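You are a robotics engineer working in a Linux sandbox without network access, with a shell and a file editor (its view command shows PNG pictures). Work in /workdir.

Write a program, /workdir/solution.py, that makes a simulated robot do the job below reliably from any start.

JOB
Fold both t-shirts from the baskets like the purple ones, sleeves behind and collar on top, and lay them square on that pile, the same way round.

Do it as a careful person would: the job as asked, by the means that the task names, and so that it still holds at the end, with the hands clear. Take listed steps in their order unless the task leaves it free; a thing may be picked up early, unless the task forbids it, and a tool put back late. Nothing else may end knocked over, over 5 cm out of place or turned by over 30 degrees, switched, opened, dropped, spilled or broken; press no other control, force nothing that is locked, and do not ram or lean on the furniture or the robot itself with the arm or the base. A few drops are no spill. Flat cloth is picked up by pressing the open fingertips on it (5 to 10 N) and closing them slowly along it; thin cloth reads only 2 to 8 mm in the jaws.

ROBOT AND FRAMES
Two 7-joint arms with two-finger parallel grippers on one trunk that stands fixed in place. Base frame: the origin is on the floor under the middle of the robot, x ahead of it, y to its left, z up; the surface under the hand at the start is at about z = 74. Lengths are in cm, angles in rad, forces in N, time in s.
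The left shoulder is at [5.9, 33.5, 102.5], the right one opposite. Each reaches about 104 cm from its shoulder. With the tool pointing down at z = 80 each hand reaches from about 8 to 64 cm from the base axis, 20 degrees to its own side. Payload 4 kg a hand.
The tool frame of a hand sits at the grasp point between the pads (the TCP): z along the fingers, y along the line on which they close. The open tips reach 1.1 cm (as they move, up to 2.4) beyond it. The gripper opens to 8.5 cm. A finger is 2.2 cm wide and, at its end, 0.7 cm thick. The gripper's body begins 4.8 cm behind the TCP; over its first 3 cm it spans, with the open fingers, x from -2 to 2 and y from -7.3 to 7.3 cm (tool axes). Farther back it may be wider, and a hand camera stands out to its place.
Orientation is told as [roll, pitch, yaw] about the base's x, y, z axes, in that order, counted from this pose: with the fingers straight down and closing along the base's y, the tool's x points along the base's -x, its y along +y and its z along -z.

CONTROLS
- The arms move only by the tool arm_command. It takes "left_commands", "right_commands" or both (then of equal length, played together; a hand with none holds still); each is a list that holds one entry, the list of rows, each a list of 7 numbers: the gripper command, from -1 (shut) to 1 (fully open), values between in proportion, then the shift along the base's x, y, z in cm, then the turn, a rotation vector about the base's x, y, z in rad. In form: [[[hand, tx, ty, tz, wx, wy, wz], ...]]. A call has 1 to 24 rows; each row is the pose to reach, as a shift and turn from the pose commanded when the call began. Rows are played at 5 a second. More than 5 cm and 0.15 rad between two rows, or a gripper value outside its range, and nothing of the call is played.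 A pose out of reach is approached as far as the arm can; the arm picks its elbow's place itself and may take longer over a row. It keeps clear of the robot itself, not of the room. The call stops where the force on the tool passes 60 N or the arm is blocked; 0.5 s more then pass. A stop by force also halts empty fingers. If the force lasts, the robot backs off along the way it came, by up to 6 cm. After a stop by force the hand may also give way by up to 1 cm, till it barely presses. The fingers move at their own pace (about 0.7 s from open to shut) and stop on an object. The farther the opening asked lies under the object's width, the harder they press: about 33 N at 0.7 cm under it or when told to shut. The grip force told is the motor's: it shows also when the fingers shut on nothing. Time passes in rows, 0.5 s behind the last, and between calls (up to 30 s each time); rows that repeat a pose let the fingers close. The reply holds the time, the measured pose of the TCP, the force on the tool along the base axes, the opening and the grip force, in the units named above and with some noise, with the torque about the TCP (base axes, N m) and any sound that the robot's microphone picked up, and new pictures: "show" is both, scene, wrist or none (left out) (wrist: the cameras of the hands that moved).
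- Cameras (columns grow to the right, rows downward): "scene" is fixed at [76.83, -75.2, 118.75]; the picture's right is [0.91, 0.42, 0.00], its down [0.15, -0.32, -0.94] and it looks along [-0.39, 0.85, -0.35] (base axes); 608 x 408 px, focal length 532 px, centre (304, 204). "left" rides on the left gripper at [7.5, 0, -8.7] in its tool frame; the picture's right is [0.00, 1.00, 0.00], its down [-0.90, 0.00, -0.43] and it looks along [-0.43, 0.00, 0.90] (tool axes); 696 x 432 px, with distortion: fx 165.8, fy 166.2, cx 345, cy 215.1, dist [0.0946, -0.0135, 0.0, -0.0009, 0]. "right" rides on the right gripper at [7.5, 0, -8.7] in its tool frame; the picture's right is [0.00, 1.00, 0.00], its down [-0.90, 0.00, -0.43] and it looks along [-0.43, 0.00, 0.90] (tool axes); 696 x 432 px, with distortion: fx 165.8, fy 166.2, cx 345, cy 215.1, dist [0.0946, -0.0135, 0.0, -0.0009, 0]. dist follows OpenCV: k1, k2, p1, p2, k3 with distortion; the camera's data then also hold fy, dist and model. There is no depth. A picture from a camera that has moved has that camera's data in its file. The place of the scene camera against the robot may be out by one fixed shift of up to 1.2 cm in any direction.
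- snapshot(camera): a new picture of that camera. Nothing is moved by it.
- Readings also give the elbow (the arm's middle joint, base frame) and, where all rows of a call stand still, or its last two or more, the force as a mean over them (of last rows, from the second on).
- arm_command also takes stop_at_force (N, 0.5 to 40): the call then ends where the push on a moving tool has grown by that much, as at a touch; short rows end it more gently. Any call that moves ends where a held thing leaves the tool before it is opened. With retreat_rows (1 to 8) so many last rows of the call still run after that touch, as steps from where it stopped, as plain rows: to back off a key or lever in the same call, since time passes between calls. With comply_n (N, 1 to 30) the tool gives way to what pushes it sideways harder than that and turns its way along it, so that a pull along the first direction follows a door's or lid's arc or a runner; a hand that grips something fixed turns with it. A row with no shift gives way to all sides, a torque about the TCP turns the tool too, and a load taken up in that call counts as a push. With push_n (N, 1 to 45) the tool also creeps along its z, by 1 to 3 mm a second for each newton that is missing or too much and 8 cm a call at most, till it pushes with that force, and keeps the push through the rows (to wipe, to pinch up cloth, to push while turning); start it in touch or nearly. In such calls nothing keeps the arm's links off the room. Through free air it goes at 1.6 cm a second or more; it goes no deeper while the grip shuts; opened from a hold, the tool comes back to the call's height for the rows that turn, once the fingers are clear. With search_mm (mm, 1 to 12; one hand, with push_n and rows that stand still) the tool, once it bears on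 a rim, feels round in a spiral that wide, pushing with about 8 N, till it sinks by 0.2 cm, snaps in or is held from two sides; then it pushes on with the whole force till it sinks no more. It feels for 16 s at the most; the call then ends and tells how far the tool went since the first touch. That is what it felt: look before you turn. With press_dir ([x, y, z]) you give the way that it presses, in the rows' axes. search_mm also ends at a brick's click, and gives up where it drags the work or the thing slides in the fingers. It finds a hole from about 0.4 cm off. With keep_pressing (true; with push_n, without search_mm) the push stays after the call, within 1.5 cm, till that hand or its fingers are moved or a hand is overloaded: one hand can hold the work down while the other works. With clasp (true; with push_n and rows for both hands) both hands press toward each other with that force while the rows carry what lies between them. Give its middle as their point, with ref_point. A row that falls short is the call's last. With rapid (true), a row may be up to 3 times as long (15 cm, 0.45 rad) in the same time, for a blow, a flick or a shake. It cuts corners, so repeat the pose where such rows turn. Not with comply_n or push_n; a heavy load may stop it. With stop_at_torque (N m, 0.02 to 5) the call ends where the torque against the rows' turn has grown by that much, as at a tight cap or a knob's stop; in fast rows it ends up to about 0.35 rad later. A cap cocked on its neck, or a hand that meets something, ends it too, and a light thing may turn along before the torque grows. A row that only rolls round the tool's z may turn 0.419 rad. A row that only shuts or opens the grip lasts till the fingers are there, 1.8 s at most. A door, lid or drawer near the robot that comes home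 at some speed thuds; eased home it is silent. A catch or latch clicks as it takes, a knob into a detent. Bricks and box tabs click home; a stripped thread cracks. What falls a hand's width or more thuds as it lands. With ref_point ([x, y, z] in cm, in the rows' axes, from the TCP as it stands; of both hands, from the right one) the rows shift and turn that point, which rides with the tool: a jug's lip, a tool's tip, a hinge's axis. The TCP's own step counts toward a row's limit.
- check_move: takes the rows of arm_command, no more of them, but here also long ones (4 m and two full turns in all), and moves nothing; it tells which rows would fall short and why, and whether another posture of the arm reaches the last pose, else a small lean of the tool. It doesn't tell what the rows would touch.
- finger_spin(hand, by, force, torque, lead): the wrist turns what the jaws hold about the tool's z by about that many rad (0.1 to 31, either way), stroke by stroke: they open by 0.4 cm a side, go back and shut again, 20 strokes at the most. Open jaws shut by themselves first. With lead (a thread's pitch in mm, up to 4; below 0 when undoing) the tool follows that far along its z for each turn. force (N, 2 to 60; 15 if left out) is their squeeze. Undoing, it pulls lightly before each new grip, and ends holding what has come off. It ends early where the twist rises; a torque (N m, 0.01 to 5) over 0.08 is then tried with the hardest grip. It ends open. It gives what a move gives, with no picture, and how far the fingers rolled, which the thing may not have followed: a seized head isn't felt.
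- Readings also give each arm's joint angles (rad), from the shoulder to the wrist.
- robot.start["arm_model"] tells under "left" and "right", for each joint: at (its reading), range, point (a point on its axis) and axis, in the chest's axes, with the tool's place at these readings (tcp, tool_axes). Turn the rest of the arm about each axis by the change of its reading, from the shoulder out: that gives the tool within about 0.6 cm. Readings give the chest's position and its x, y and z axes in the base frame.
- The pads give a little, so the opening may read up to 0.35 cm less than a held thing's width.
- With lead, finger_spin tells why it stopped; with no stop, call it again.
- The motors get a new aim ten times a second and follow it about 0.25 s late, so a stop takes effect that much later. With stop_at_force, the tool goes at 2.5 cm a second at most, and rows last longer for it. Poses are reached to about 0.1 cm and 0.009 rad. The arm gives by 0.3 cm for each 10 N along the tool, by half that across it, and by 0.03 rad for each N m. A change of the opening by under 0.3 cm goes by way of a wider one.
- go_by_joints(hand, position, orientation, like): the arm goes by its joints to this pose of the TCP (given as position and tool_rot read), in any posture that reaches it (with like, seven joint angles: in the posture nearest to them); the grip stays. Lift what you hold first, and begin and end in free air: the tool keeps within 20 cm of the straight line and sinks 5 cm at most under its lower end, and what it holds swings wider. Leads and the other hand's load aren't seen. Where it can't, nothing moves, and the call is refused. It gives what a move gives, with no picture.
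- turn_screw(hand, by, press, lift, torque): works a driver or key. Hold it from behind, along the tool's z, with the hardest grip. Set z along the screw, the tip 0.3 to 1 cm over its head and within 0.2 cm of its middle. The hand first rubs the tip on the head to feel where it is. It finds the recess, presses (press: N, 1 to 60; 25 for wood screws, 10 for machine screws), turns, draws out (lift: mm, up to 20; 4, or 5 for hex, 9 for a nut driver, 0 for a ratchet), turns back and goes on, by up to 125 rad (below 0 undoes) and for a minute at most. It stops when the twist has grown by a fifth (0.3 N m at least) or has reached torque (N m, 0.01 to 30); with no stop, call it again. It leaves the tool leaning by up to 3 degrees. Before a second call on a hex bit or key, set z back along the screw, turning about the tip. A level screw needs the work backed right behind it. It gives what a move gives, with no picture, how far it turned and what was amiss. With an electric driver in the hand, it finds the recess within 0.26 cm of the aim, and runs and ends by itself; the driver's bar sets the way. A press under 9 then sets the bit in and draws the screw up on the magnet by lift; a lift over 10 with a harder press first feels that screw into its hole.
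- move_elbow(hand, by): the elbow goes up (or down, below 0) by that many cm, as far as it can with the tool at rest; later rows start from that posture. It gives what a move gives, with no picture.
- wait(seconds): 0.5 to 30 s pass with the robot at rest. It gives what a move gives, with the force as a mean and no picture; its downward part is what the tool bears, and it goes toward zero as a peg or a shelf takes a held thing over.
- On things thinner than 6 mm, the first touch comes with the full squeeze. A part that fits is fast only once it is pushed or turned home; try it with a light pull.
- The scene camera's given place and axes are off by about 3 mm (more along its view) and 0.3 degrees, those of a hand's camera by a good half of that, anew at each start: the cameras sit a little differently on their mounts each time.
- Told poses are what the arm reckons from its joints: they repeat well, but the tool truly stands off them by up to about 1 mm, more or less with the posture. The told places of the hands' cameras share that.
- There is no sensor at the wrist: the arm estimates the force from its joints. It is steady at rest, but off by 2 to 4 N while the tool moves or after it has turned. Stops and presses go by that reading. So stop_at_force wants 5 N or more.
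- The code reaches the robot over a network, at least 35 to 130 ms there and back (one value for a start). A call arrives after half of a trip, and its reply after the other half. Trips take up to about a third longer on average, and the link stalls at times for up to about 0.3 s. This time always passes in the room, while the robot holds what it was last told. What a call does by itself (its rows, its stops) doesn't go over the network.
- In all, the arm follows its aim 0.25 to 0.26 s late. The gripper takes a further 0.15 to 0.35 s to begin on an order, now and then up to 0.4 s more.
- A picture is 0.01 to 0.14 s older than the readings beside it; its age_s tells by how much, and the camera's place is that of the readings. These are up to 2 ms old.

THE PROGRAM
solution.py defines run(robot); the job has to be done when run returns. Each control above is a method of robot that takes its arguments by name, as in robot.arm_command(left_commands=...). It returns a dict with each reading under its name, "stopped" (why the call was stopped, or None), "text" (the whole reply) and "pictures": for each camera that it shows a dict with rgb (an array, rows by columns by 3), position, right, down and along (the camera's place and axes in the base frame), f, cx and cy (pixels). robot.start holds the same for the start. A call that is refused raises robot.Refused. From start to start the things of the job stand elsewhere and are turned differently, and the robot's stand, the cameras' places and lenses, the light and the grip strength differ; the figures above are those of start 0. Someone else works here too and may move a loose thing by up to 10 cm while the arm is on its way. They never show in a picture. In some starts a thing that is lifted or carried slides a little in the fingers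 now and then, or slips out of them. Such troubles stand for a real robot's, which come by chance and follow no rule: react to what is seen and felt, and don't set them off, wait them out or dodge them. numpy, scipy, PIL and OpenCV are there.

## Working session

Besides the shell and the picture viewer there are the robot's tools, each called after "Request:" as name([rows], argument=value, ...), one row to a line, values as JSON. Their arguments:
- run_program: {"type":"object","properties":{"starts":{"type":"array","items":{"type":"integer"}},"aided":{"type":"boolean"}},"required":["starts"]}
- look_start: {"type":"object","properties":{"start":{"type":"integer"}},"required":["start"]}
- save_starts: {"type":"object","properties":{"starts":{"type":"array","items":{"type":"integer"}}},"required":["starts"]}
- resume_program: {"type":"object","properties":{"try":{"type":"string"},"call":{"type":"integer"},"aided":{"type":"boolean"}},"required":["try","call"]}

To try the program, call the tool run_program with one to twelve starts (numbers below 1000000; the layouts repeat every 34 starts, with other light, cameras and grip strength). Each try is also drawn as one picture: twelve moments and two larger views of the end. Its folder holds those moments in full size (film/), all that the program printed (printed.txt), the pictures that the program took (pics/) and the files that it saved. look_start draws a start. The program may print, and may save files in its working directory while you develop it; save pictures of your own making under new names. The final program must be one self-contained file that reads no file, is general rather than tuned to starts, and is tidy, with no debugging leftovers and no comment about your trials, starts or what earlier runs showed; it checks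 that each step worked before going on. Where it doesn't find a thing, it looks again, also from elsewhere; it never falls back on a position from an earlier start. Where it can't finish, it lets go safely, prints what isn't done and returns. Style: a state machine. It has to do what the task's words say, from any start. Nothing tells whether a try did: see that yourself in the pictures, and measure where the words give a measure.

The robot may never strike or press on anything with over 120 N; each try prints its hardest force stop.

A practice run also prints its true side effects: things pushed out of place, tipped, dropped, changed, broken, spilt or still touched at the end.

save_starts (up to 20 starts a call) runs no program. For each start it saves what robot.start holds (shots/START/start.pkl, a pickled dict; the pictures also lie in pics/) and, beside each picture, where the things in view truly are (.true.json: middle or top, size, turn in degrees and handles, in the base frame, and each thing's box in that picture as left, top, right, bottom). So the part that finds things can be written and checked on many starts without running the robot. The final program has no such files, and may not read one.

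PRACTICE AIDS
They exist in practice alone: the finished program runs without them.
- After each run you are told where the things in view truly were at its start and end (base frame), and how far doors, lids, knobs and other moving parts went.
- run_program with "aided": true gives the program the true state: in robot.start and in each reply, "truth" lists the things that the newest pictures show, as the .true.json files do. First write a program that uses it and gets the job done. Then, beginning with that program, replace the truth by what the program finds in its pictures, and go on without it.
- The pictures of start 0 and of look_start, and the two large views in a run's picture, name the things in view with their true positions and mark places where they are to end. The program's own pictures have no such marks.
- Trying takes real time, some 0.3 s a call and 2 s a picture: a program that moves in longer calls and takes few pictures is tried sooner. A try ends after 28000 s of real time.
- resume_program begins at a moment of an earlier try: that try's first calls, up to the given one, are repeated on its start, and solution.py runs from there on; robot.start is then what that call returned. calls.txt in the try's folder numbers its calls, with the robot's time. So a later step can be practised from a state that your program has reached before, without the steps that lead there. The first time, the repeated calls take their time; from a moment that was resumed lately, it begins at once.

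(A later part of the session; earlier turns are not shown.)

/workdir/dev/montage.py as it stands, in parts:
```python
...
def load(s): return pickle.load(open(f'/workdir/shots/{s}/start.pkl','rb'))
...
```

View /workdir/view/m0.jpg

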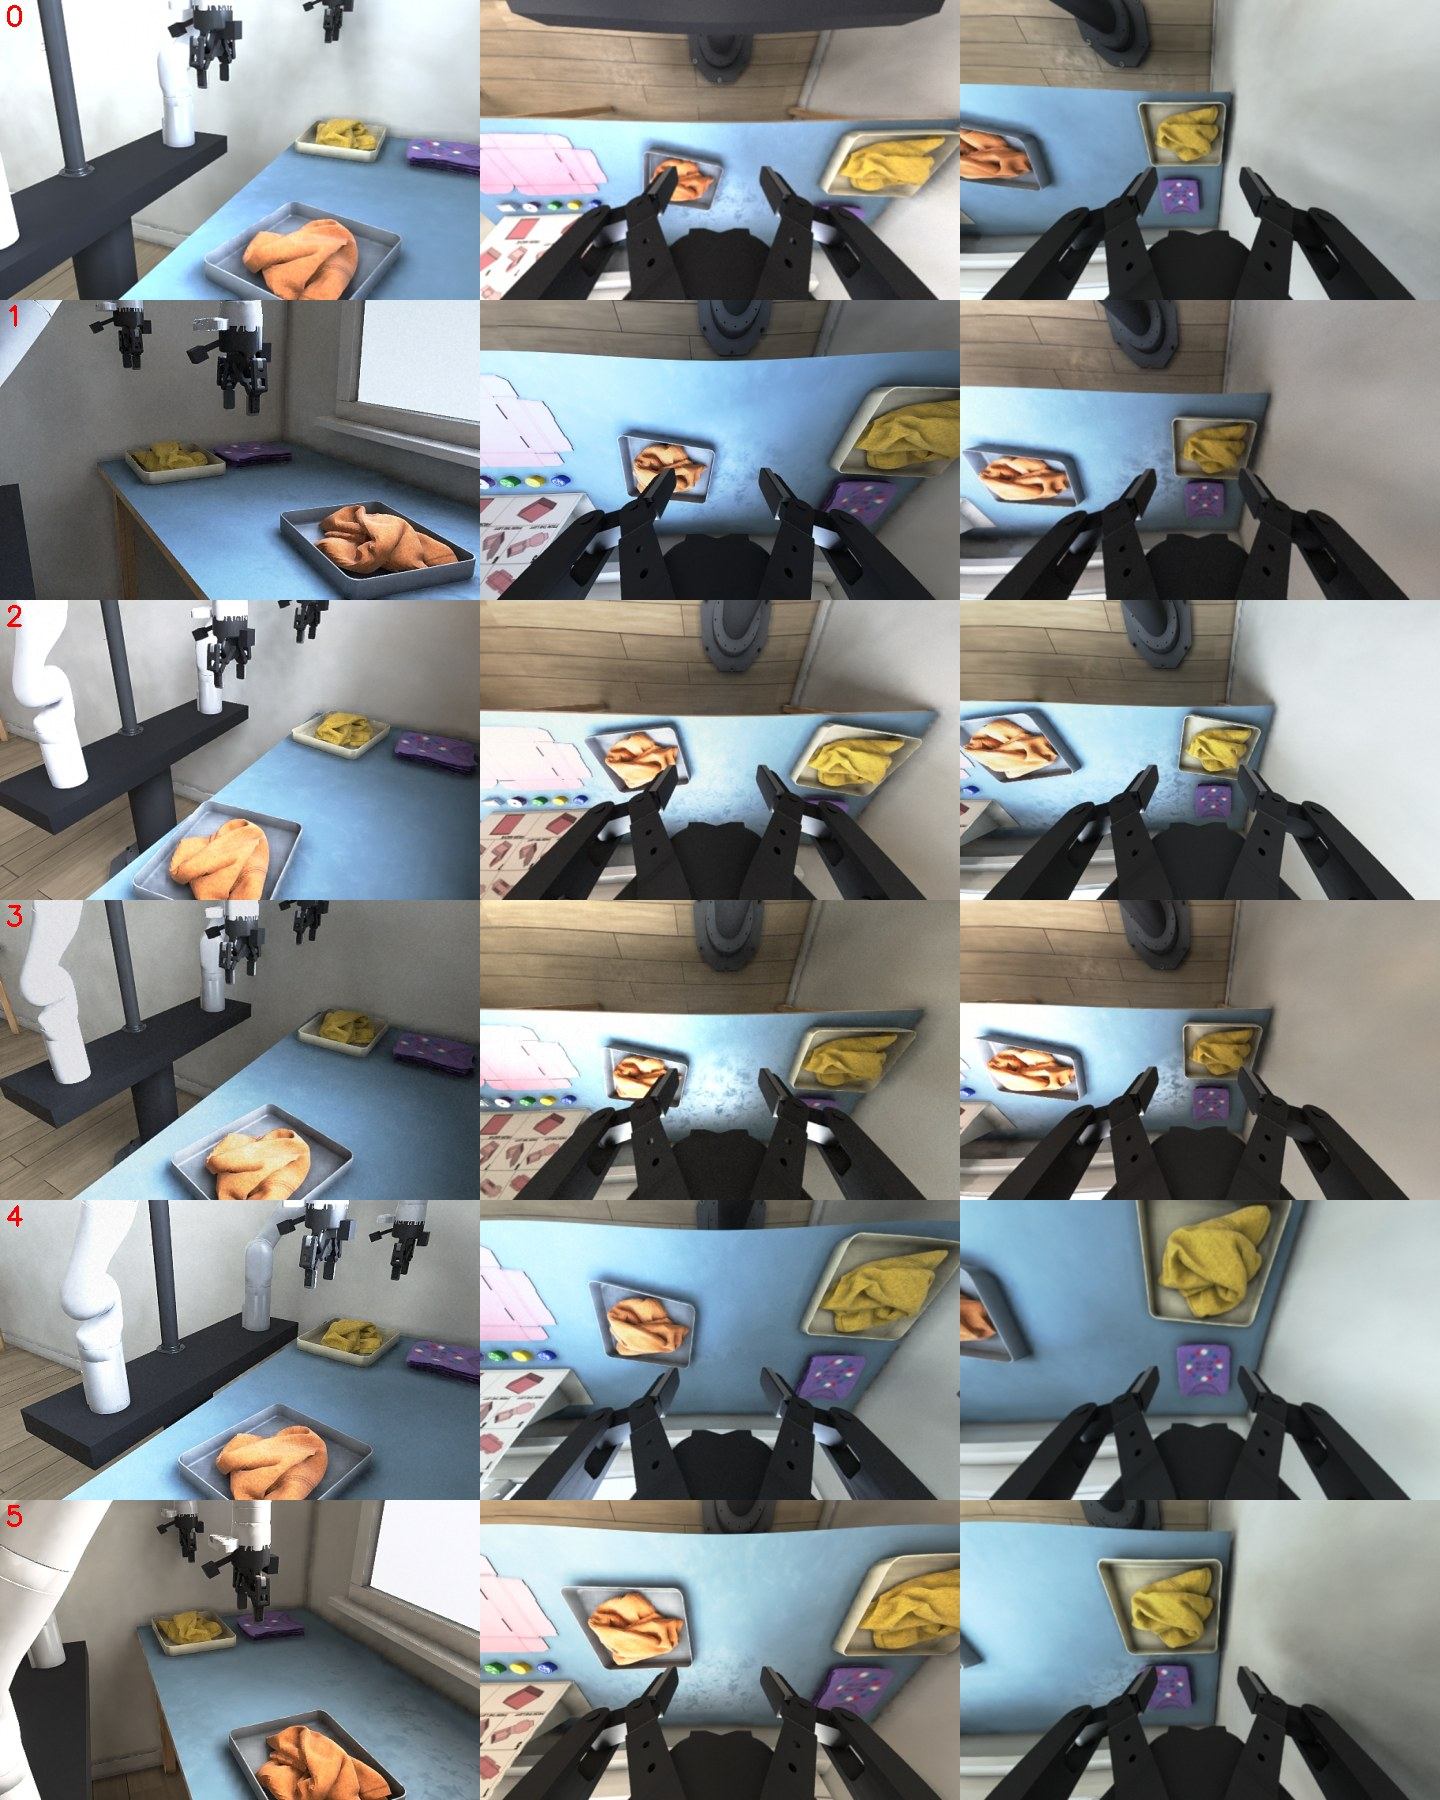

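View /workdir/view/m6.jpg

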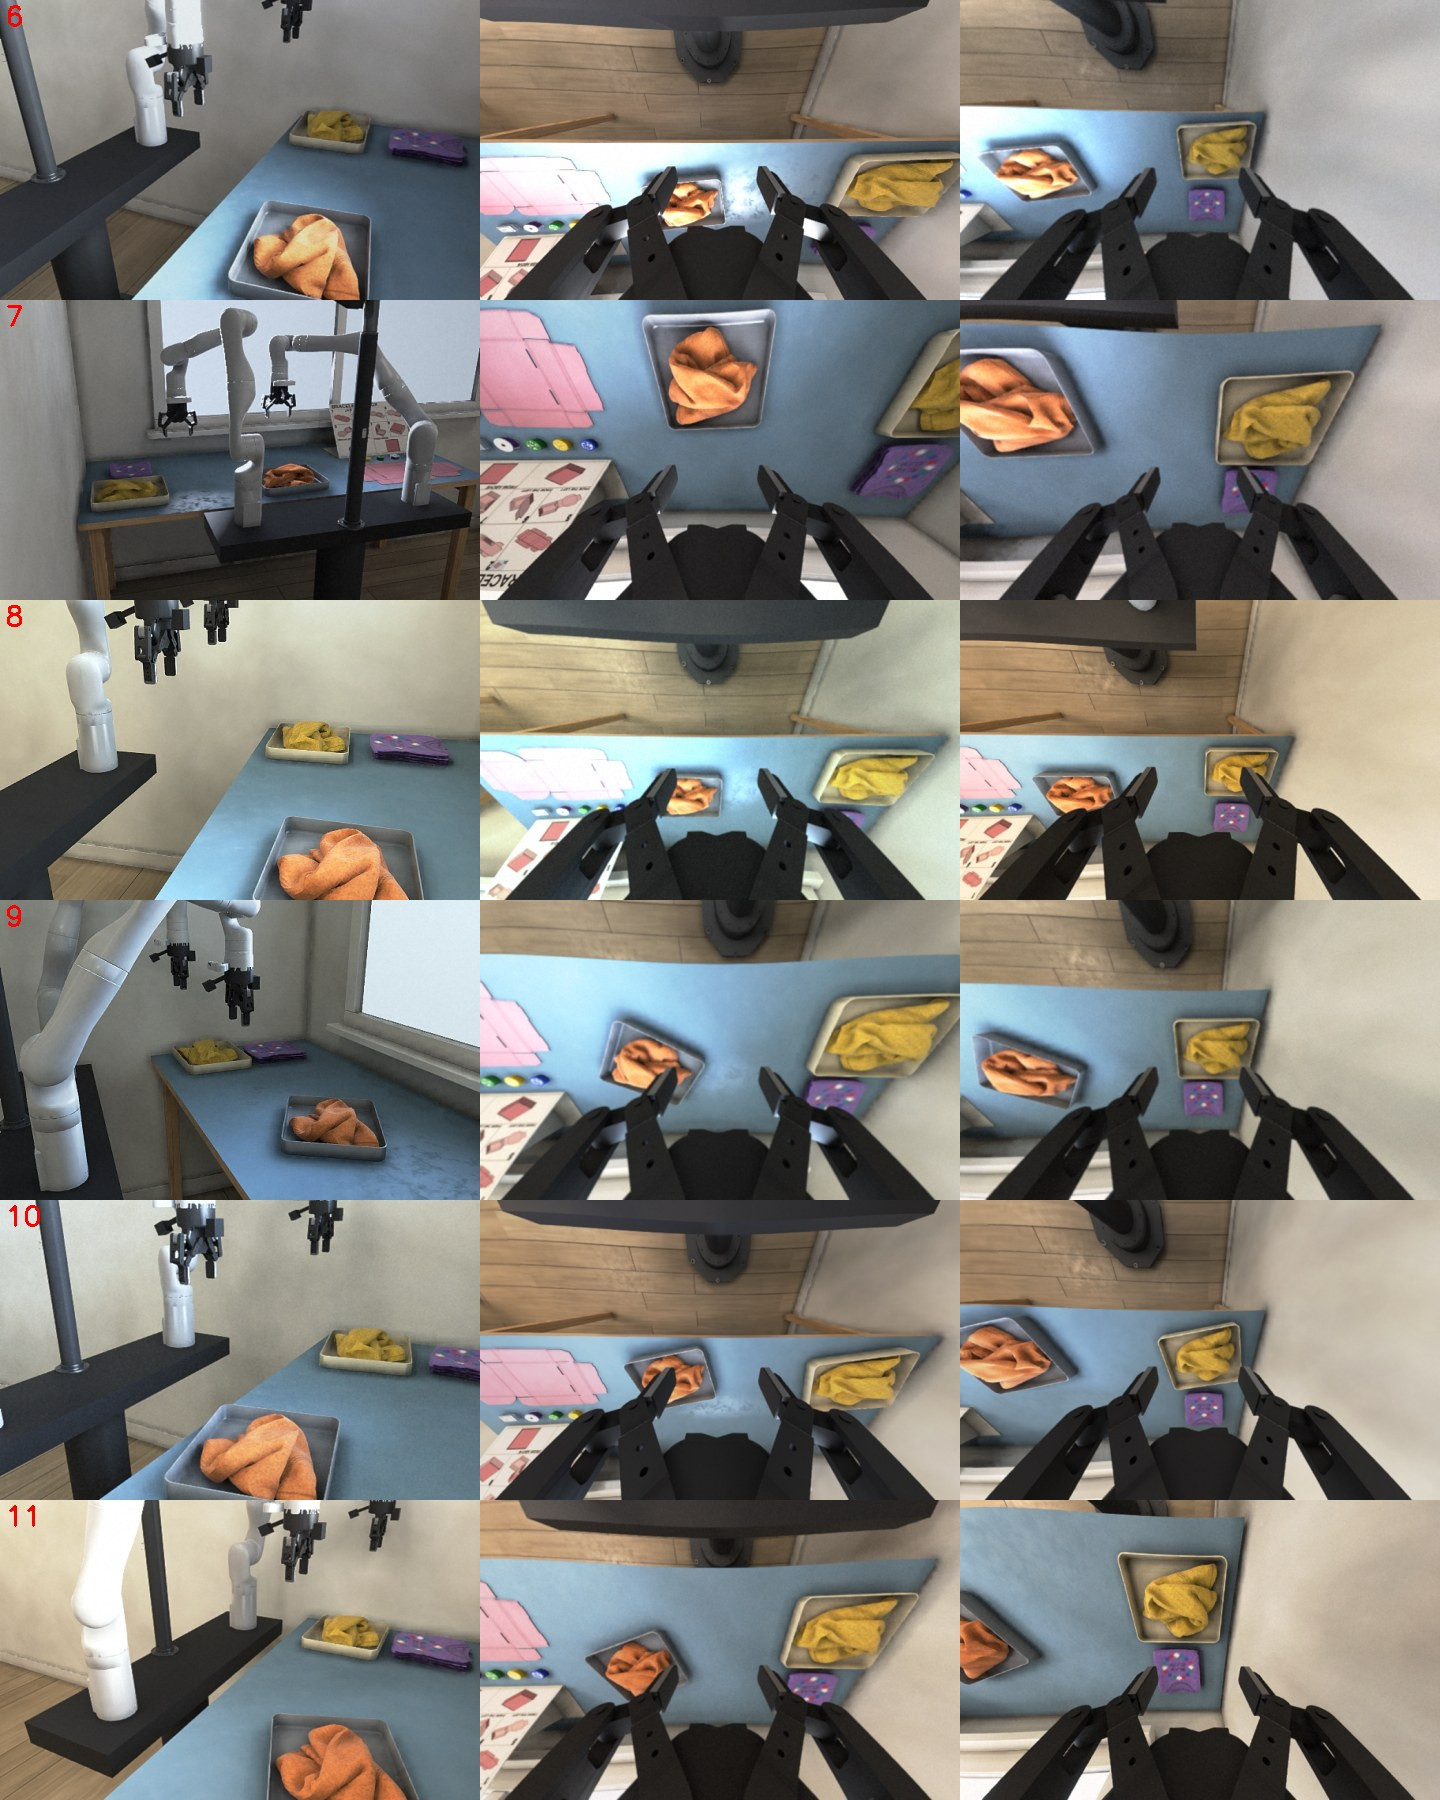

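```bash
cd /workdir; cat > dev/tr.py <<'E'
import json, numpy as np
for s in range(36):
    th={}
    for c in ('scene','right','left'):
        for t in json.load(open(f'/workdir/shots/{s}/pics/000_{c}.true.json'))['things']: th[t['name']]=t
    out=f'{s:2d} '
    for n in ('yellow t-shirt','orange t-shirt'):
        t=th[n]; c=np.array(t['centre'])
        out+=f" {n[0]} open {t['lies_open']} top {t['top_z']} neck {np.round(np.array(t['neck'])-c,1)[:2]} oc0 {np.round(np.array(t['own_corners'][0])-c,1)[:2]} oc3 {np.round(np.array(t['own_corners'][3])-c,1)[:2]}"
    print(out)
    if s==4: print(th['folded purple t-shirt'])
E
python3 dev/tr.py; python3 -c "import mujoco; print(mujoco.__version__)"; lscpu | head -20
```

```text
 0  y open 0.24 top 81.7 neck [  0.1 -11.5] oc0 [-1.8  0.7] oc3 [-6.7  7.2] o open 0.24 top 81.7 neck [ 2.8 11.2] oc0 [ 1.5 -1.1] oc3 [ 4.6 -8.6]
 1  y open 0.24 top 81.7 neck [ -0.5 -11.5] oc0 [-1.8  0.9] oc3 [-6.3  7.6] o open 0.24 top 81.7 neck [ 2.1 11.3] oc0 [ 1.6 -1.1] oc3 [ 5.2 -8.3]
 2  y open 0.24 top 81.7 neck [ -2.  -11.3] oc0 [-1.6  1.1] oc3 [-5.2  8.4] o open 0.24 top 81.7 neck [-1.7 11.4] oc0 [ 1.8 -0.5] oc3 [ 7.5 -6.3]
 3  y open 0.24 top 81.7 neck [ -0.3 -11.5] oc0 [-1.8  0.8] oc3 [-6.4  7.4] o open 0.24 top 81.7 neck [ 3.  11.1] oc0 [ 1.5 -1.2] oc3 [ 4.4 -8.8]
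 4  y open 0.24 top 81.7 neck [ -1.  -11.5] oc0 [-1.7  0.9] oc3 [-5.9  7.9] o open 0.23 top 81.7 neck [ 2.3 11.2] oc0 [ 1.6 -1.2] oc3 [ 5.  -8.5]
{'name': 'folded purple t-shirt', 'centre': [70.5, 35.0, 75.0], 'size': [18.9, 22.9, 2.1], 'yaw': -91.0, 'tilt': 0, 'foot_top_z': [73.8, 76.2], 'box': [322, 206, 393, 239]}
 5  y open 0.24 top 81.7 neck [  0.3 -11.5] oc0 [-1.8  0.7] oc3 [-6.7  7.1] o open 0.24 top 81.7 neck [-0.3 11.5] oc0 [ 1.8 -0.7] oc3 [ 6.8 -7.1]
 6  y open 0.24 top 81.7 neck [  0.6 -11.5] oc0 [-1.8  0.7] oc3 [-6.9  7. ] o open 0.24 top 81.7 neck [-1.3 11.5] oc0 [ 1.8 -0.6] oc3 [ 7.3 -6.5]
 7  y open 0.24 top 81.7 neck [  0.1 -11.5] oc0 [-1.8  0.7] oc3 [-6.7  7.2] o open 0.24 top 81.7 neck [-0.6 11.5] oc0 [ 1.7 -0.7] oc3 [ 6.8 -7. ]
 8  y open 0.24 top 81.7 neck [  0.  -11.5] oc0 [-1.8  0.7] oc3 [-6.6  7.3] o open 0.24 top 81.7 neck [ 0.4 11.5] oc0 [ 1.8 -0.8] oc3 [ 6.4 -7.5]
 9  y open 0.24 top 81.7 neck [  0.  -11.5] oc0 [-1.8  0.8] oc3 [-6.6  7.3] o open 0.24 top 81.7 neck [5.9 9.9] oc0 [ 1.1 -1.6] oc3 [ 1.9 -9.6]
10  y open 0.24 top 81.7 neck [  2.3 -11.3] oc0 [-1.9  0.4] oc3 [-7.9  5.9] o open 0.24 top 81.7 neck [-2.6 11.2] oc0 [ 1.9 -0.3] oc3 [ 8.  -5.6]
11  y open 0.24 top 81.7 neck [  0.  -11.5] oc0 [-1.7  0.7] oc3 [-6.5  7.3] o open 0.24 top 81.7 neck [-4.2 10.7] oc0 [ 1.9 -0.1] oc3 [ 8.7 -4.5]
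12  y open 0.24 top 81.7 neck [ -1.5 -11.4] oc0 [-1.6  1. ] oc3 [-5.5  8.1] o open 0.24 top 81.7 neck [-0.3 11.5] oc0 [ 1.8 -0.7] oc3 [ 6.8 -7.1]
13  y open 0.24 top 81.7 neck [ -1.1 -11.4] oc0 [-1.6  1. ] oc3 [-5.8  8. ] o open 0.23 top 81.7 neck [-1.5 11.4] oc0 [ 1.8 -0.6] oc3 [ 7.4 -6.4]
14  y open 0.24 top 81.7 neck [  0.2 -11.5] oc0 [-1.8  0.7] oc3 [-6.7  7.2] o open 0.24 top 81.7 neck [ 3.8 10.8] oc0 [ 1.4 -1.3] oc3 [ 3.8 -9.1]
15  y open 0.24 top 81.7 neck [ -0.1 -11.5] oc0 [-1.8  0.8] oc3 [-6.5  7.4] o open 0.24 top 81.7 neck [ 0.7 11.5] oc0 [ 1.7 -0.9] oc3 [ 6.1 -7.7]
16  y open 0.24 top 81.7 neck [  1.2 -11.5] oc0 [-1.8  0.6] oc3 [-7.2  6.6] o open 0.24 top 81.7 neck [ 1.5 11.4] oc0 [ 1.7 -1. ] oc3 [ 5.6 -8.1]
17  y open 0.24 top 81.7 neck [  0.4 -11.5] oc0 [-1.8  0.7] oc3 [-6.8  7.1] o open 0.24 top 81.7 neck [ 5.1 10.3] oc0 [ 1.3 -1.5] oc3 [ 2.7 -9.5]
18  y open 0.24 top 81.7 neck [ -0.8 -11.5] oc0 [-1.7  0.9] oc3 [-6.1  7.7] o open 0.24 top 81.7 neck [-0.6 11.5] oc0 [ 1.8 -0.7] oc3 [ 6.9 -7. ]
19  y open 0.24 top 81.7 neck [  2.7 -11.1] oc0 [-1.9  0.4] oc3 [-8.1  5.6] o open 0.24 top 81.7 neck [ 3.1 11.1] oc0 [ 1.5 -1.2] oc3 [ 4.4 -8.8]
20  y open 0.24 top 81.7 neck [  1.  -11.4] oc0 [-1.8  0.7] oc3 [-7.2  6.8] o open 0.24 top 81.7 neck [-4.2 10.7] oc0 [ 2.  -0.1] oc3 [ 8.9 -4.4]
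21  y open 0.24 top 81.7 neck [ -1.8 -11.4] oc0 [-1.7  1. ] oc3 [-5.4  8.2] o open 0.24 top 81.7 neck [-3.2 11.1] oc0 [ 1.9 -0.2] oc3 [ 8.3 -5.2]
22  y open 0.24 top 81.7 neck [  0.6 -11.5] oc0 [-1.8  0.7] oc3 [-7.   6.9] o open 0.24 top 81.7 neck [ 1.1 11.5] oc0 [ 1.7 -0.9] oc3 [ 5.8 -7.9]
23  y open 0.24 top 81.7 neck [  0.9 -11.4] oc0 [-1.8  0.7] oc3 [-7.1  6.8] o open 0.24 top 81.7 neck [ 0.8 11.4] oc0 [ 1.7 -0.9] oc3 [ 6.  -7.8]
24  y open 0.24 top 81.7 neck [  0.6 -11.5] oc0 [-1.8  0.7] oc3 [-7.  7.] o open 0.24 top 81.7 neck [ 0.4 11.5] oc0 [ 1.7 -0.8] oc3 [ 6.3 -7.5]
25  y open 0.24 top 81.7 neck [  0.3 -11.5] oc0 [-1.8  0.7] oc3 [-6.8  7.1] o open 0.24 top 81.7 neck [-5.2 10.3] oc0 [1.9 0.1] oc3 [ 9.2 -3.5]
26  y open 0.24 top 81.7 neck [  1.  -11.4] oc0 [-1.8  0.7] oc3 [-7.2  6.8] o open 0.24 top 81.7 neck [ 2.4 11.2] oc0 [ 1.6 -1.2] oc3 [ 5.  -8.6]
27  y open 0.24 top 81.7 neck [ -2.4 -11.3] oc0 [-1.5  1.1] oc3 [-4.8  8.5] o open 0.24 top 81.7 neck [ 5.4 10.1] oc0 [ 1.1 -1.5] oc3 [ 2.3 -9.6]
28  y open 0.24 top 81.7 neck [ -0.7 -11.5] oc0 [-1.7  0.9] oc3 [-6.2  7.7] o open 0.24 top 81.7 neck [ 4.1 10.8] oc0 [ 1.3 -1.3] oc3 [ 3.5 -9.1]
29  y open 0.24 top 81.7 neck [  0.  -11.5] oc0 [-1.7  0.8] oc3 [-6.5  7.4] o open 0.24 top 81.7 neck [ 5.4 10.1] oc0 [ 1.2 -1.6] oc3 [ 2.4 -9.6]
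30  y open 0.24 top 81.7 neck [  1.8 -11.3] oc0 [-1.9  0.5] oc3 [-7.7  6.2] o open 0.24 top 81.7 neck [-0.1 11.4] oc0 [ 1.7 -0.8] oc3 [ 6.6 -7.3]
31  y open 0.24 top 81.7 neck [  0.8 -11.5] oc0 [-1.8  0.7] oc3 [-7.   6.9] o open 0.24 top 81.7 neck [ 2.1 11.3] oc0 [ 1.5 -1.1] oc3 [ 5.  -8.4]
32  y open 0.24 top 81.7 neck [ -0.8 -11.4] oc0 [-1.8  0.9] oc3 [-6.1  7.8] o open 0.24 top 81.7 neck [-2.8 11.1] oc0 [ 1.9 -0.4] oc3 [ 8.1 -5.6]
33  y open 0.24 top 81.7 neck [ -0.6 -11.5] oc0 [-1.8  0.9] oc3 [-6.3  7.6] o open 0.24 top 81.7 neck [-4.6 10.5] oc0 [2. 0.] oc3 [ 9.  -4.1]
34  y open 0.24 top 81.7 neck [  0.1 -11.5] oc0 [-1.8  0.7] oc3 [-6.7  7.2] o open 0.24 top 81.7 neck [ 2.8 11.2] oc0 [ 1.5 -1.1] oc3 [ 4.6 -8.6]
35  y open 0.24 top 81.7 neck [ -0.5 -11.5] oc0 [-1.8  0.9] oc3 [-6.3  7.6] o open 0.24 top 81.7 neck [ 2.1 11.3] oc0 [ 1.6 -1.1] oc3 [ 5.2 -8.4]
3.10.0bash: lscpu: command not found
```

```bash
cd /workdir; cat > dev/cam.py <<'E'
import numpy as np, cv2, json, pickle
def project(p, P):
    d=np.asarray(P,float)-np.asarray(p['position'])
    x=d@np.asarray(p['right']); y=d@np.asarray(p['down']); z=d@np.asarray(p['along'])
    ok=z>0.5
    z=np.where(ok,z,1.0)
    x=x/z; y=y/z
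    if 'dist' in p:
        k1,k2,p1,p2,k3=p['dist']
        r2=x*x+y*y
        ok=ok&(r2<5.5)
        g=1+k1*r2+k2*r2*r2+k3*r2**3
        x,y=x*g+2*p1*x*y+p2*(r2+2*x*x), y*g+p1*(r2+2*y*y)+2*p2*x*y
    u=p['f']*x+p['cx']; v=p.get('fy',p['f'])*y+p['cy']
    return np.stack([np.where(ok,u,-1),np.where(ok,v,-1)],-1)
def ortho(p,x0,x1,y0,y1,res=0.2,z=74.0,grid=True):
    # up = +x, left = +y
    xs=np.arange(x1,x0,-res); ys=np.arange(y1,y0,-res)
    X,Y=np.meshgrid(xs,ys,indexing='ij')
    uv=project(p,np.stack([X,Y,np.full_like(X,z)],-1)).astype(np.float32)
    im=cv2.remap(p['rgb'],uv[...,0],uv[...,1],cv2.INTER_CUBIC)
    if grid:
        im=im.copy()
        for x in range(int(np.ceil(x0/10))*10,int(x1)+1,10):
            r=int(round((x1-x)/res)); cv2.putText(im,str(x),(0,r+4),0,0.4,(255,0,0),1)
            for y in range(int(np.ceil(y0/10))*10,int(y1)+1,10):
                c=int(round((y1-y)/res)); cv2.drawMarker(im,(c,r),(255,0,0),cv2.MARKER_CROSS,5,1)
        for y in range(int(np.ceil(y0/10))*10,int(y1)+1,10):
            c=int(round((y1-y)/res)); cv2.putText(im,str(y),(c-8,10),0,0.4,(255,0,0),1)
    return im
def loadpic(path):
    p=json.load(open(path[:-4]+'.json')); p['rgb']=cv2.imread(path)[:,:,::-1].copy(); return p
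def save(path,im): cv2.imwrite(path,im[:,:,::-1],[cv2.IMWRITE_JPEG_QUALITY,90] if path.endswith('jpg') else [])
E
cat > /tmp/a.py <<'E'
import sys; sys.path.insert(0,'/workdir/dev')
from cam import *
ims=[]
for s,c in ((4,'right'),(0,'left'),(7,'right'),(18,'right')):
    d=pickle.load(open(f'/workdir/shots/{s}/start.pkl','rb'))
    ims.append(ortho(d['pictures'][c],10,120,-80,100,res=0.25))
save('/workdir/view/a.jpg',np.vstack([np.hstack(ims[:2]),np.hstack(ims[2:])]))
E
python3 /tmp/a.py
```

```text
(no output)
```

View /workdir/view/a.jpg

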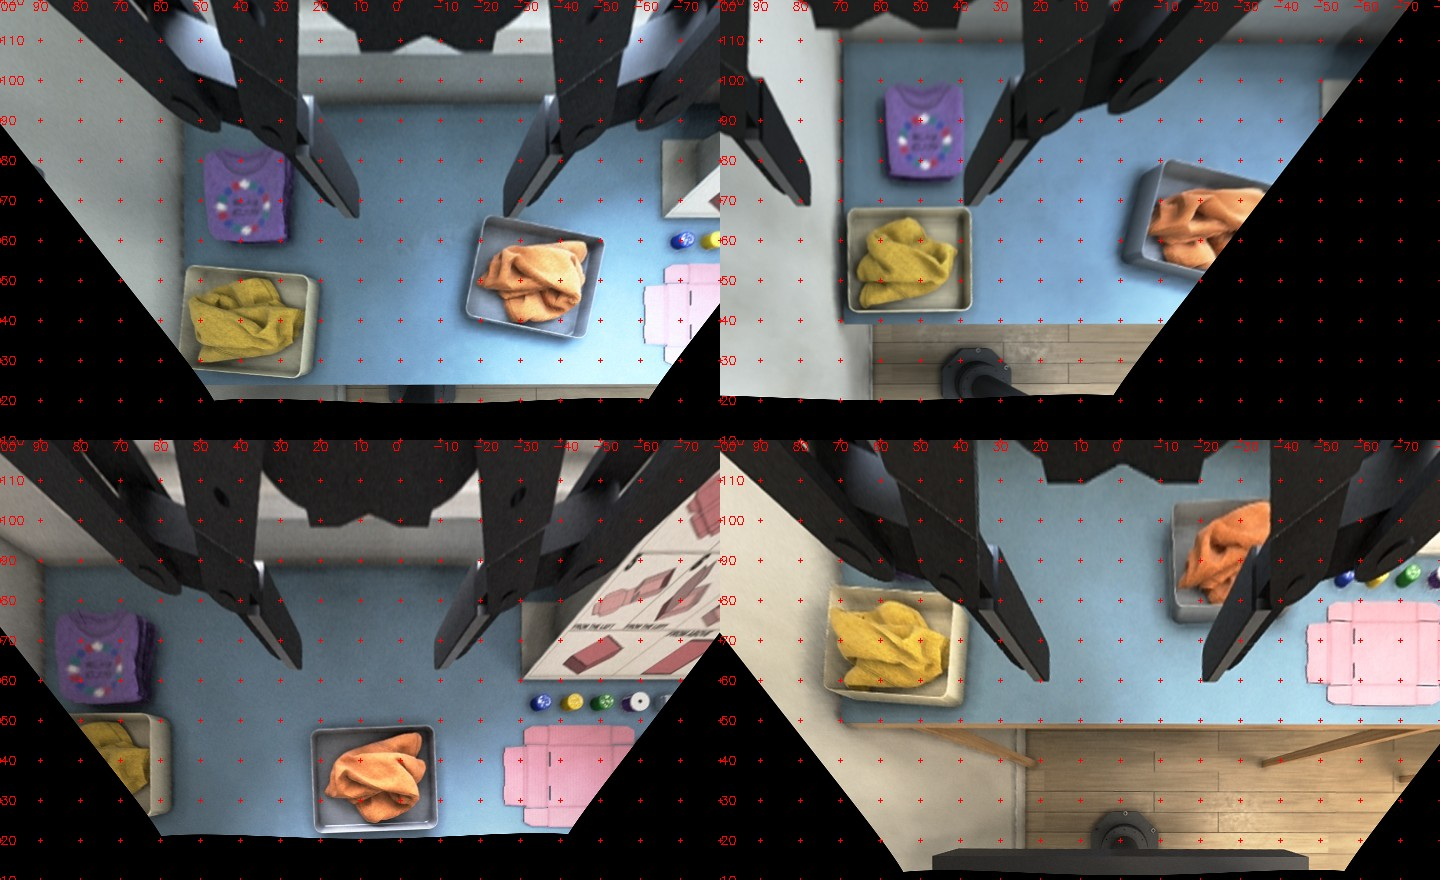

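```bash
cd /workdir; cat > dev/base.py <<'E'
import numpy as np, cv2, pickle, time, os
from scipy.spatial.transform import Rotation as Rot
R0=np.diag([-1.,1.,-1.])
def rpy2R(rpy): return Rot.from_euler('xyz',rpy).as_matrix()@R0
def R2rpy(R): return Rot.from_matrix(R@R0.T).as_euler('xyz')
def rv(v): return Rot.from_rotvec(np.asarray(v,float)).as_matrix()
def ori(yaw=0,tilt=0,azim=0):
    """tool yawed by yaw (deg), then fingers tilted by tilt toward azimuth azim"""
    a=np.radians(azim)
    return rv(np.array([np.sin(a),-np.cos(a),0])*np.radians(tilt))@rv([0,0,np.radians(yaw)])@R0
def A(*v): return np.array(v,float)
class Bot:
    def __init__(s,robot):
        s.r=robot; s.g={}; s.p={}; s.R={}; s.n=0; s.t0=time.time()
        s.take(robot.start)
        for h in ('left','right'):
            s.g[h]=1.0 if robot.start[h+'_gripper_width']>8 else (-1.0 if robot.start[h+'_finger_force']>5 else robot.start[h+'_gripper_width']/4.25-1)
    def take(s,rep):
        s.last=rep
        for h in ('left','right'):
            if h+'_position' in rep:
                s.p[h]=np.array(rep[h+'_position'],float); s.R[h]=rpy2R(rep[h+'_tool_rot'])
        return rep
    def log(s,tag=''):
        r=s.last; o=f"[{tag}] t={r.get('time')} real={time.time()-s.t0:.0f} stop={r.get('stopped')}"
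        for h in ('left','right'):
            if h+'_position' in r:
                o+=f" | {h[0]} {r[h+'_position']} {np.round(r[h+'_tool_rot'],2).tolist()} F{r[h+'_ft_force']} w{r[h+'_gripper_width']} g{r[h+'_finger_force']}"
        print(o)
        for t in r.get('truth',[]) or []:
            if 't-shirt' in t['name'] and 'purple' not in t['name']: print('   ',{k:v for k,v in t.items() if k!='box'})
    def rows(s,paths,step=4.0,turn=0.13,**kw):
        """paths: hand -> list of (p,R,g) (None keeps)."""
        hs=list(paths); cur={h:(s.p[h],s.R[h],s.g[h]) for h in hs}; out={h:[] for h in hs}
        for k in range(len(paths[hs[0]])):
            nxt={}; n=1
            for h in hs:
                w=list(paths[h][k])+[None]*3
                nxt[h]=tuple(c if v is None else v for c,v in zip(cur[h],w[:3]))
                nxt[h]=(np.asarray(nxt[h][0],float),)+nxt[h][1:]
                d=np.linalg.norm(nxt[h][0]-cur[h][0]); a=Rot.from_matrix(nxt[h][1]@cur[h][1].T).magnitude()
                n=max(n,int(np.ceil(d/step-1e-6)),int(np.ceil(a/turn-1e-6)),w[3] or 0)
            for h in hs:
                w=Rot.from_matrix(nxt[h][1]@cur[h][1].T).as_rotvec()
                for i in range(1,n+1):
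                    f=i/n
                    out[h].append((cur[h][0]+(nxt[h][0]-cur[h][0])*f, rv(w*f)@cur[h][1], cur[h][2]+(nxt[h][2]-cur[h][2])*f))
            cur=nxt
        return out
    def play(s,out,show=None,**kw):
        hs=list(out); N=len(out[hs[0]])
        for i in range(0,N,24):
            cmd={}
            for h in hs:
                rows=[[float(np.clip(g,-1,1))]+list(map(float,p-s.p[h]))+list(map(float,Rot.from_matrix(R@s.R[h].T).as_rotvec())) for p,R,g in out[h][i:i+24]]
                cmd[h+'_commands']=[rows]; s.g[h]=rows[-1][0]
            if show and i+24>=N: cmd['show']=show
            rep=s.take(s.r.arm_command(**cmd,**kw))
            if rep['stopped']: break
        return rep
    def move(s,step=4.0,turn=0.13,left=None,right=None,**kw):
        paths={h:(v if isinstance(v,list) else [v]) for h,v in (('left',left),('right',right)) if v is not None}
        return s.play(s.rows(paths,step,turn),**kw)
    def go(s,h,*wp,**kw): return s.move(**{h:list(wp)},**kw)
    def joints(s,h,p,R,**kw):
        return s.take(s.r.go_by_joints(hand=h,position=list(map(float,p)),orientation=list(map(float,R2rpy(R))),**kw))
    def snap(s,c):
        rep=s.r.snapshot(camera=c)
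        for t in rep.get('truth',[]) or []:
            if 't-shirt' in t['name'] and 'purple' not in t['name']: print('   ',{k:v for k,v in t.items() if k!='box'})
        return rep['pictures'][c]
E
cat > dev/mk.sh <<'E'
#!/bin/bash
cat /workdir/dev/base.py "$1" > /workdir/solution.py
E
chmod +x dev/mk.sh
cat > dev/e1.py <<'E'
def run(robot):
    b=Bot(robot); b.log('start')
    print(os.getcwd(), os.listdir('.'))
    # left hand: camera on top
    r=b.go('left',(A(52,30,100),ori(90)),(A(55,33,98),ori(179)),turn=0.4); b.log('turn'); print(r['text'])
    r=b.go('left',(A(70,35,88),ori(180,25)),show='wrist'); b.log('pile'); print(r['text'])
    r=b.go('left',(A(58,18,80),ori(180+60,60,60)),show='wrist'); b.log('pile side')
    r=b.go('left',(A(50,25,100),ori(180,25)),(A(38,35,90),ori(180,25)),show='wrist'); b.log('yellow')
E
dev/mk.sh dev/e1.py
```

```text
(no output)
```

Request:
run_program(starts=[4], aided=true)

```text
start 4: the program crashed; ended at 0 s after 1 calls; force stops 0; side effects: none; picture: runs/004_start4/film.png
truly, at the start (base frame, cm): yellow t-shirt middle [39.0, 36.3, 77.0], its own corners (two of the hem, then the upper outer ends) [[37.3, 37.2, 74.5], [40.2, 31.1, 74.5], [42.0, 27.3, 74.9], [33.1, 44.2, 74.5]], the middle of its top edge [38.0, 24.8, 74.5], 24% lying open; orange t-shirt middle [50.0, -33.0, 77.0], its own corners (two of the hem, then the upper outer ends) [[51.6, -34.2, 74.5], [49.4, -27.7, 74.5], [48.1, -23.7, 74.9], [55.0, -41.5, 74.5]], the middle of its top edge [52.3, -21.8, 74.5], 23% lying open; cream basket middle [39.6, 34.6, 76.0], turned -95.0 degrees; folded purple t-shirt middle [69.5, 34.6, 77.1], turned -89.0 degrees; folded purple t-shirt middle [70.5, 35.0, 75.0], turned -91.0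 degrees; grey basket middle [49.6, -31.3, 76.0], turned -102.0 degrees
truly, at the end (base frame, cm): yellow t-shirt middle [39.0, 36.3, 77.0], its own corners (two of the hem, then the upper outer ends) [[37.3, 37.2, 74.5], [40.2, 31.1, 74.5], [42.0, 27.3, 74.9], [33.1, 44.2, 74.5]], the middle of its top edge [38.0, 24.8, 74.5], 24% lying open; orange t-shirt middle [50.0, -33.0, 77.0], its own corners (two of the hem, then the upper outer ends) [[51.6, -34.2, 74.5], [49.4, -27.7, 74.5], [48.1, -23.7, 74.9], [55.0, -41.5, 74.5]], the middle of its top edge [52.3, -21.8, 74.5], 23% lying open; cream basket middle [39.6, 34.6, 76.0], turned -95.0 degrees; folded purple t-shirt middle [69.5, 34.6, 77.1], turned -89.0 degrees; folded purple t-shirt middle [70.5, 35.0, 75.0], turned -91.0 degrees; grey basket middle [49.6, -31.3, 76.0], turned -102.0 degrees
[start] t=0.0 real=0 stop=None | l [51.69, 32.58, 101.0] [-0.0, -0.0, 0.0] F[0.0, 0.0, 0.0] w8.53 g0.0 | r [45.22, -8.39, 106.51] [0.0, -0.0, 0.0] F[0.0, 0.0, 0.0] w8.53 g0.1
    {'name': 'yellow t-shirt', 'centre': [39.0, 36.3, 77.0], 'corners': [[30.0, 46.3, 75.1], [34.7, 25.7, 75.2], [49.8, 31.8, 74.9], [46.0, 43.6, 77.5]], 'top_z': 81.7, 'own_corners': [[37.3, 37.2, 74.5], [40.2, 31.1, 74.5], [42.0, 27.3, 74.9], [33.1, 44.2, 74.5]], 'lies_open': 0.24, 'neck': [38.0, 24.8, 74.5]}
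    {'name': 'orange t-shirt', 'centre': [50.0, -33.0, 77.0], 'corners': [[39.8, -27.3, 74.9], [42.3, -39.5, 77.5], [57.9, -44.0, 75.1], [55.6, -23.0, 75.2]], 'top_z': 81.7, 'own_corners': [[51.6, -34.2, 74.5], [49.4, -27.7, 74.5], [48.1, -23.7, 74.9], [55.0, -41.5, 74.5]], 'lies_open': 0.23, 'neck': [52.3, -21.8, 74.5]}
/workdir/runs/004_start4 ['.link', 'solution.py', 'printed.txt', 'pics']
Traceback (most recent call last):
  File "solution.py", line 76, in run
    r=b.go('left',(A(52,30,100),ori(90)),(A(55,33,98),ori(179)),turn=0.4); b.log('turn'); print(r['text'])
  File "solution.py", line 64, in go
    def go(s,h,*wp,**kw): return s.move(**{h:list(wp)},**kw)
                                 ~~~~~~^^^^^^^^^^^^^^^^^^^^^
  File "solution.py", line 63, in move
    return s.play(s.rows(paths,step,turn),**kw)
           ~~~~~~^^^^^^^^^^^^^^^^^^^^^^^^^^^^^^
  File "solution.py", line 58, in play
    rep=s.take(s.r.arm_command(**cmd,**kw))
               ~~~~~~~~~~~~~~~^^^^^^^^^^^^
Refused: row 1 steps farther than a row can; nothing moved
```

```bash
cd /workdir; sed -i 's/,turn=0.4)/)/' dev/e1.py; sed -i "s/    print(os.getcwd.*//" dev/e1.py; dev/mk.sh dev/e1.py
```

```text
(no output)
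```

Request:
run_program(starts=[4])

```text
start 4: the program ran to its end; ended at 15 s after 5 calls; force stops 0; side effects: none; picture: runs/005_start4/film.png
truly, at the start (base frame, cm): yellow t-shirt middle [39.0, 36.3, 77.0], its own corners (two of the hem, then the upper outer ends) [[37.3, 37.2, 74.5], [40.2, 31.1, 74.5], [42.0, 27.3, 74.9], [33.1, 44.2, 74.5]], the middle of its top edge [38.0, 24.8, 74.5], 24% lying open; orange t-shirt middle [50.0, -33.0, 77.0], its own corners (two of the hem, then the upper outer ends) [[51.6, -34.2, 74.5], [49.4, -27.7, 74.5], [48.1, -23.7, 74.9], [55.0, -41.5, 74.5]], the middle of its top edge [52.3, -21.8, 74.5], 23% lying open; cream basket middle [39.6, 34.6, 76.0], turned -95.0 degrees; folded purple t-shirt middle [69.5, 34.6, 77.1], turned -89.0 degrees; folded purple t-shirt middle [70.5, 35.0, 75.0], turned -91.0 degrees; grey basket middle [49.6, -31.3, 76.0], turned -102.0 degrees
truly, at the end (base frame, cm): yellow t-shirt middle [39.0, 36.3, 77.0], its own corners (two of the hem, then the upper outer ends) [[37.3, 37.2, 74.5], [40.2, 31.1, 74.5], [42.0, 27.3, 74.9], [33.1, 44.2, 74.5]], the middle of its top edge [38.0, 24.8, 74.5], 24% lying open; orange t-shirt middle [50.0, -33.0, 77.0], its own corners (two of the hem, then the upper outer ends) [[51.6, -34.2, 74.5], [49.4, -27.7, 74.5], [48.1, -23.7, 74.9], [55.0, -41.5, 74.5]], the middle of its top edge [52.3, -21.8, 74.5], 23% lying open; cream basket middle [39.6, 34.6, 76.0], turned -95.0 degrees; folded purple t-shirt middle [69.5, 34.6, 77.1], turned -89.0 degrees; folded purple t-shirt middle [70.5, 35.0, 75.0], turned -91.0 degrees; grey basket middle [49.6, -31.3, 76.0], turned -102.0 degrees
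[start] t=0.0 real=0 stop=None | l [51.69, 32.58, 101.0] [-0.0, -0.0, 0.0] F[0.0, 0.0, 0.0] w8.53 g0.0 | r [45.22, -8.39, 106.51] [0.0, -0.0, 0.0] F[0.0, 0.0, 0.0] w8.53 g0.1
[turn] t=6.1 real=5 stop=None | l [55.04, 33.06, 97.97] [0.0, 0.0, 3.12] F[0.5, -0.5, 2.0] w8.53 g0.1 | r [45.23, -8.39, 106.51] [0.0, -0.0, 0.0] F[0.8, -1.2, -0.9] w8.53 g0.1
time: 6.1
left_position: [55.04, 33.06, 97.97]
left_tool_rot: [0.002, 0.003, 3.121]
left_ft_force: [0.5, -0.5, 2.0]
left_moment: [0.15, -0.48, 0.5]
left_gripper_width: 8.53
left_finger_force: 0.1
left_joint angles: [-0.185, 0.501, -0.288, 1.436, 0.145, 1.22, -0.098]
left_elbow: [25.61, 37.21, 139.49]
right_position: [45.23, -8.39, 106.51]
right_tool_rot: [0.002, -0.002, 0.002]
right_ft_force: [0.8, -1.2, -0.9]
right_moment: [0.17, 0.06, -0.15]
right_gripper_width: 8.53
right_finger_force: 0.1
right_joint angles: [0.356, 0.387, -0.309, 1.332, 0.115, 1.438, 2.485]
right_elbow: [21.01, -28.0, 141.51]
left joints allow a turn about the tool's z of: [3.84, -4.014]
chest position: [0.02, 0.01, 102.49]
chest axes: [[1.0, 0.0, -0.0001], [0.0, 1.0, 0.0], [0.0001, 0.0, 1.0]]
[pile] t=7.8 real=7 stop=None | l [69.98, 34.96, 87.99] [-0.0, 0.44, 3.14] F[1.6, -0.2, 1.3] w8.53 g0.0 | r [45.23, -8.39, 106.52] [0.0, -0.0, 0.0] F[0.1, -0.9, -0.2] w8.53 g0.1
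time: 7.8
left_position: [69.98, 34.96, 87.99]
left_tool_rot: [-0.002, 0.441, 3.14]
left_ft_force: [1.6, -0.2, 1.3]
left_moment: [0.3, -0.08, 0.46]
left_gripper_width: 8.53
left_finger_force: 0.0
left_joint angles: [-0.162, 0.682, -0.199, 1.564, 0.246, 0.471, -0.157]
left_elbow: [31.99, 37.82, 135.2]
right_position: [45.23, -8.39, 106.52]
right_tool_rot: [0.002, -0.002, 0.002]
right_ft_force: [0.1, -0.9, -0.2]
right_moment: [0.19, -0.02, -0.11]
right_gripper_width: 8.53
right_finger_force: 0.1
right_joint angles: [0.356, 0.387, -0.309, 1.332, 0.115, 1.438, 2.485]
right_elbow: [20.9, -28.0, 141.51]
left joints allow a turn about the tool's z of: [3.84, -3.84]
chest position: [0.02, 0.01, 102.49]
chest axes: [[1.0, 0.0, 0.0], [0.0, 1.0, 0.0], [0.0, 0.0, 1.0]]
[pile side] t=10.5 real=10 stop=None | l [57.91, 17.96, 80.11] [0.01, 1.05, -2.09] F[1.0, 1.9, 1.2] w8.53 g0.0 | r [45.21, -8.4, 106.52] [0.0, -0.0, 0.0] F[-1.0, -2.0, -0.1] w8.53 g0.0
[yellow] t=14.6 real=15 stop=None | l [38.04, 35.03, 89.92] [-0.0, 0.44, 3.14] F[2.3, -1.4, 2.0] w8.53 g0.0 | r [45.22, -8.4, 106.52] [0.0, -0.0, 0.0] F[-0.8, -2.7, 1.3] w8.53 g0.0
```

```bash
cd /workdir; ls runs/005_start4 runs/005_start4/*/; cat runs/005_start4/calls.txt; cat > dev/mont.py <<'E'
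import sys, cv2, numpy as np
# usage: mont.py out cols scale files...
out,cols,sc=sys.argv[1],int(sys.argv[2]),float(sys.argv[3]); fs=sys.argv[4:]
ims=[]
for f in fs:
    im=cv2.imread(f); im=cv2.resize(im,None,fx=sc,fy=sc,interpolation=cv2.INTER_AREA if sc<1 else cv2.INTER_CUBIC)
    cv2.putText(im,f.split('/')[-1][:-4],(3,14),0,0.5,(0,0,255),1); ims.append(im)
H=max(i.shape[0] for i in ims); W=max(i.shape[1] for i in ims)
ims=[cv2.copyMakeBorder(i,0,H-i.shape[0],0,W-i.shape[1],0) for i in ims]
while len(ims)%cols: ims.append(np.zeros_like(ims[0]))
cv2.imwrite(out,np.vstack([np.hstack(ims[i:i+cols]) for i in range(0,len(ims),cols)]),[cv2.IMWRITE_JPEG_QUALITY,90])
E
python3 dev/mont.py view/a.jpg 2 1 runs/005_start4/pics/00[1-9]*.png
```

```text
runs/005_start4:
calls.txt
film
film.png
pics
printed.txt
solution.py

runs/005_start4/film/:
00_0s.png
01_0s.png
02_5s.png
03_5s.png
04_5s.png
05_5s.png
06_10s.png
07_10s.png
08_10s.png
09_10s.png
10_15s.png
11_15s.png

runs/005_start4/pics/:
000_left.json
000_left.png
000_right.json
000_right.png
000_scene.json
000_scene.png
004_left.json
004_left.png
005_left.json
005_left.png
007_left.json
007_left.png
1 5.3 s arm_command
2 6.1 s arm_command
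3 7.8 s arm_command
4 10.5 s arm_command
5 14.6 s arm_command
```

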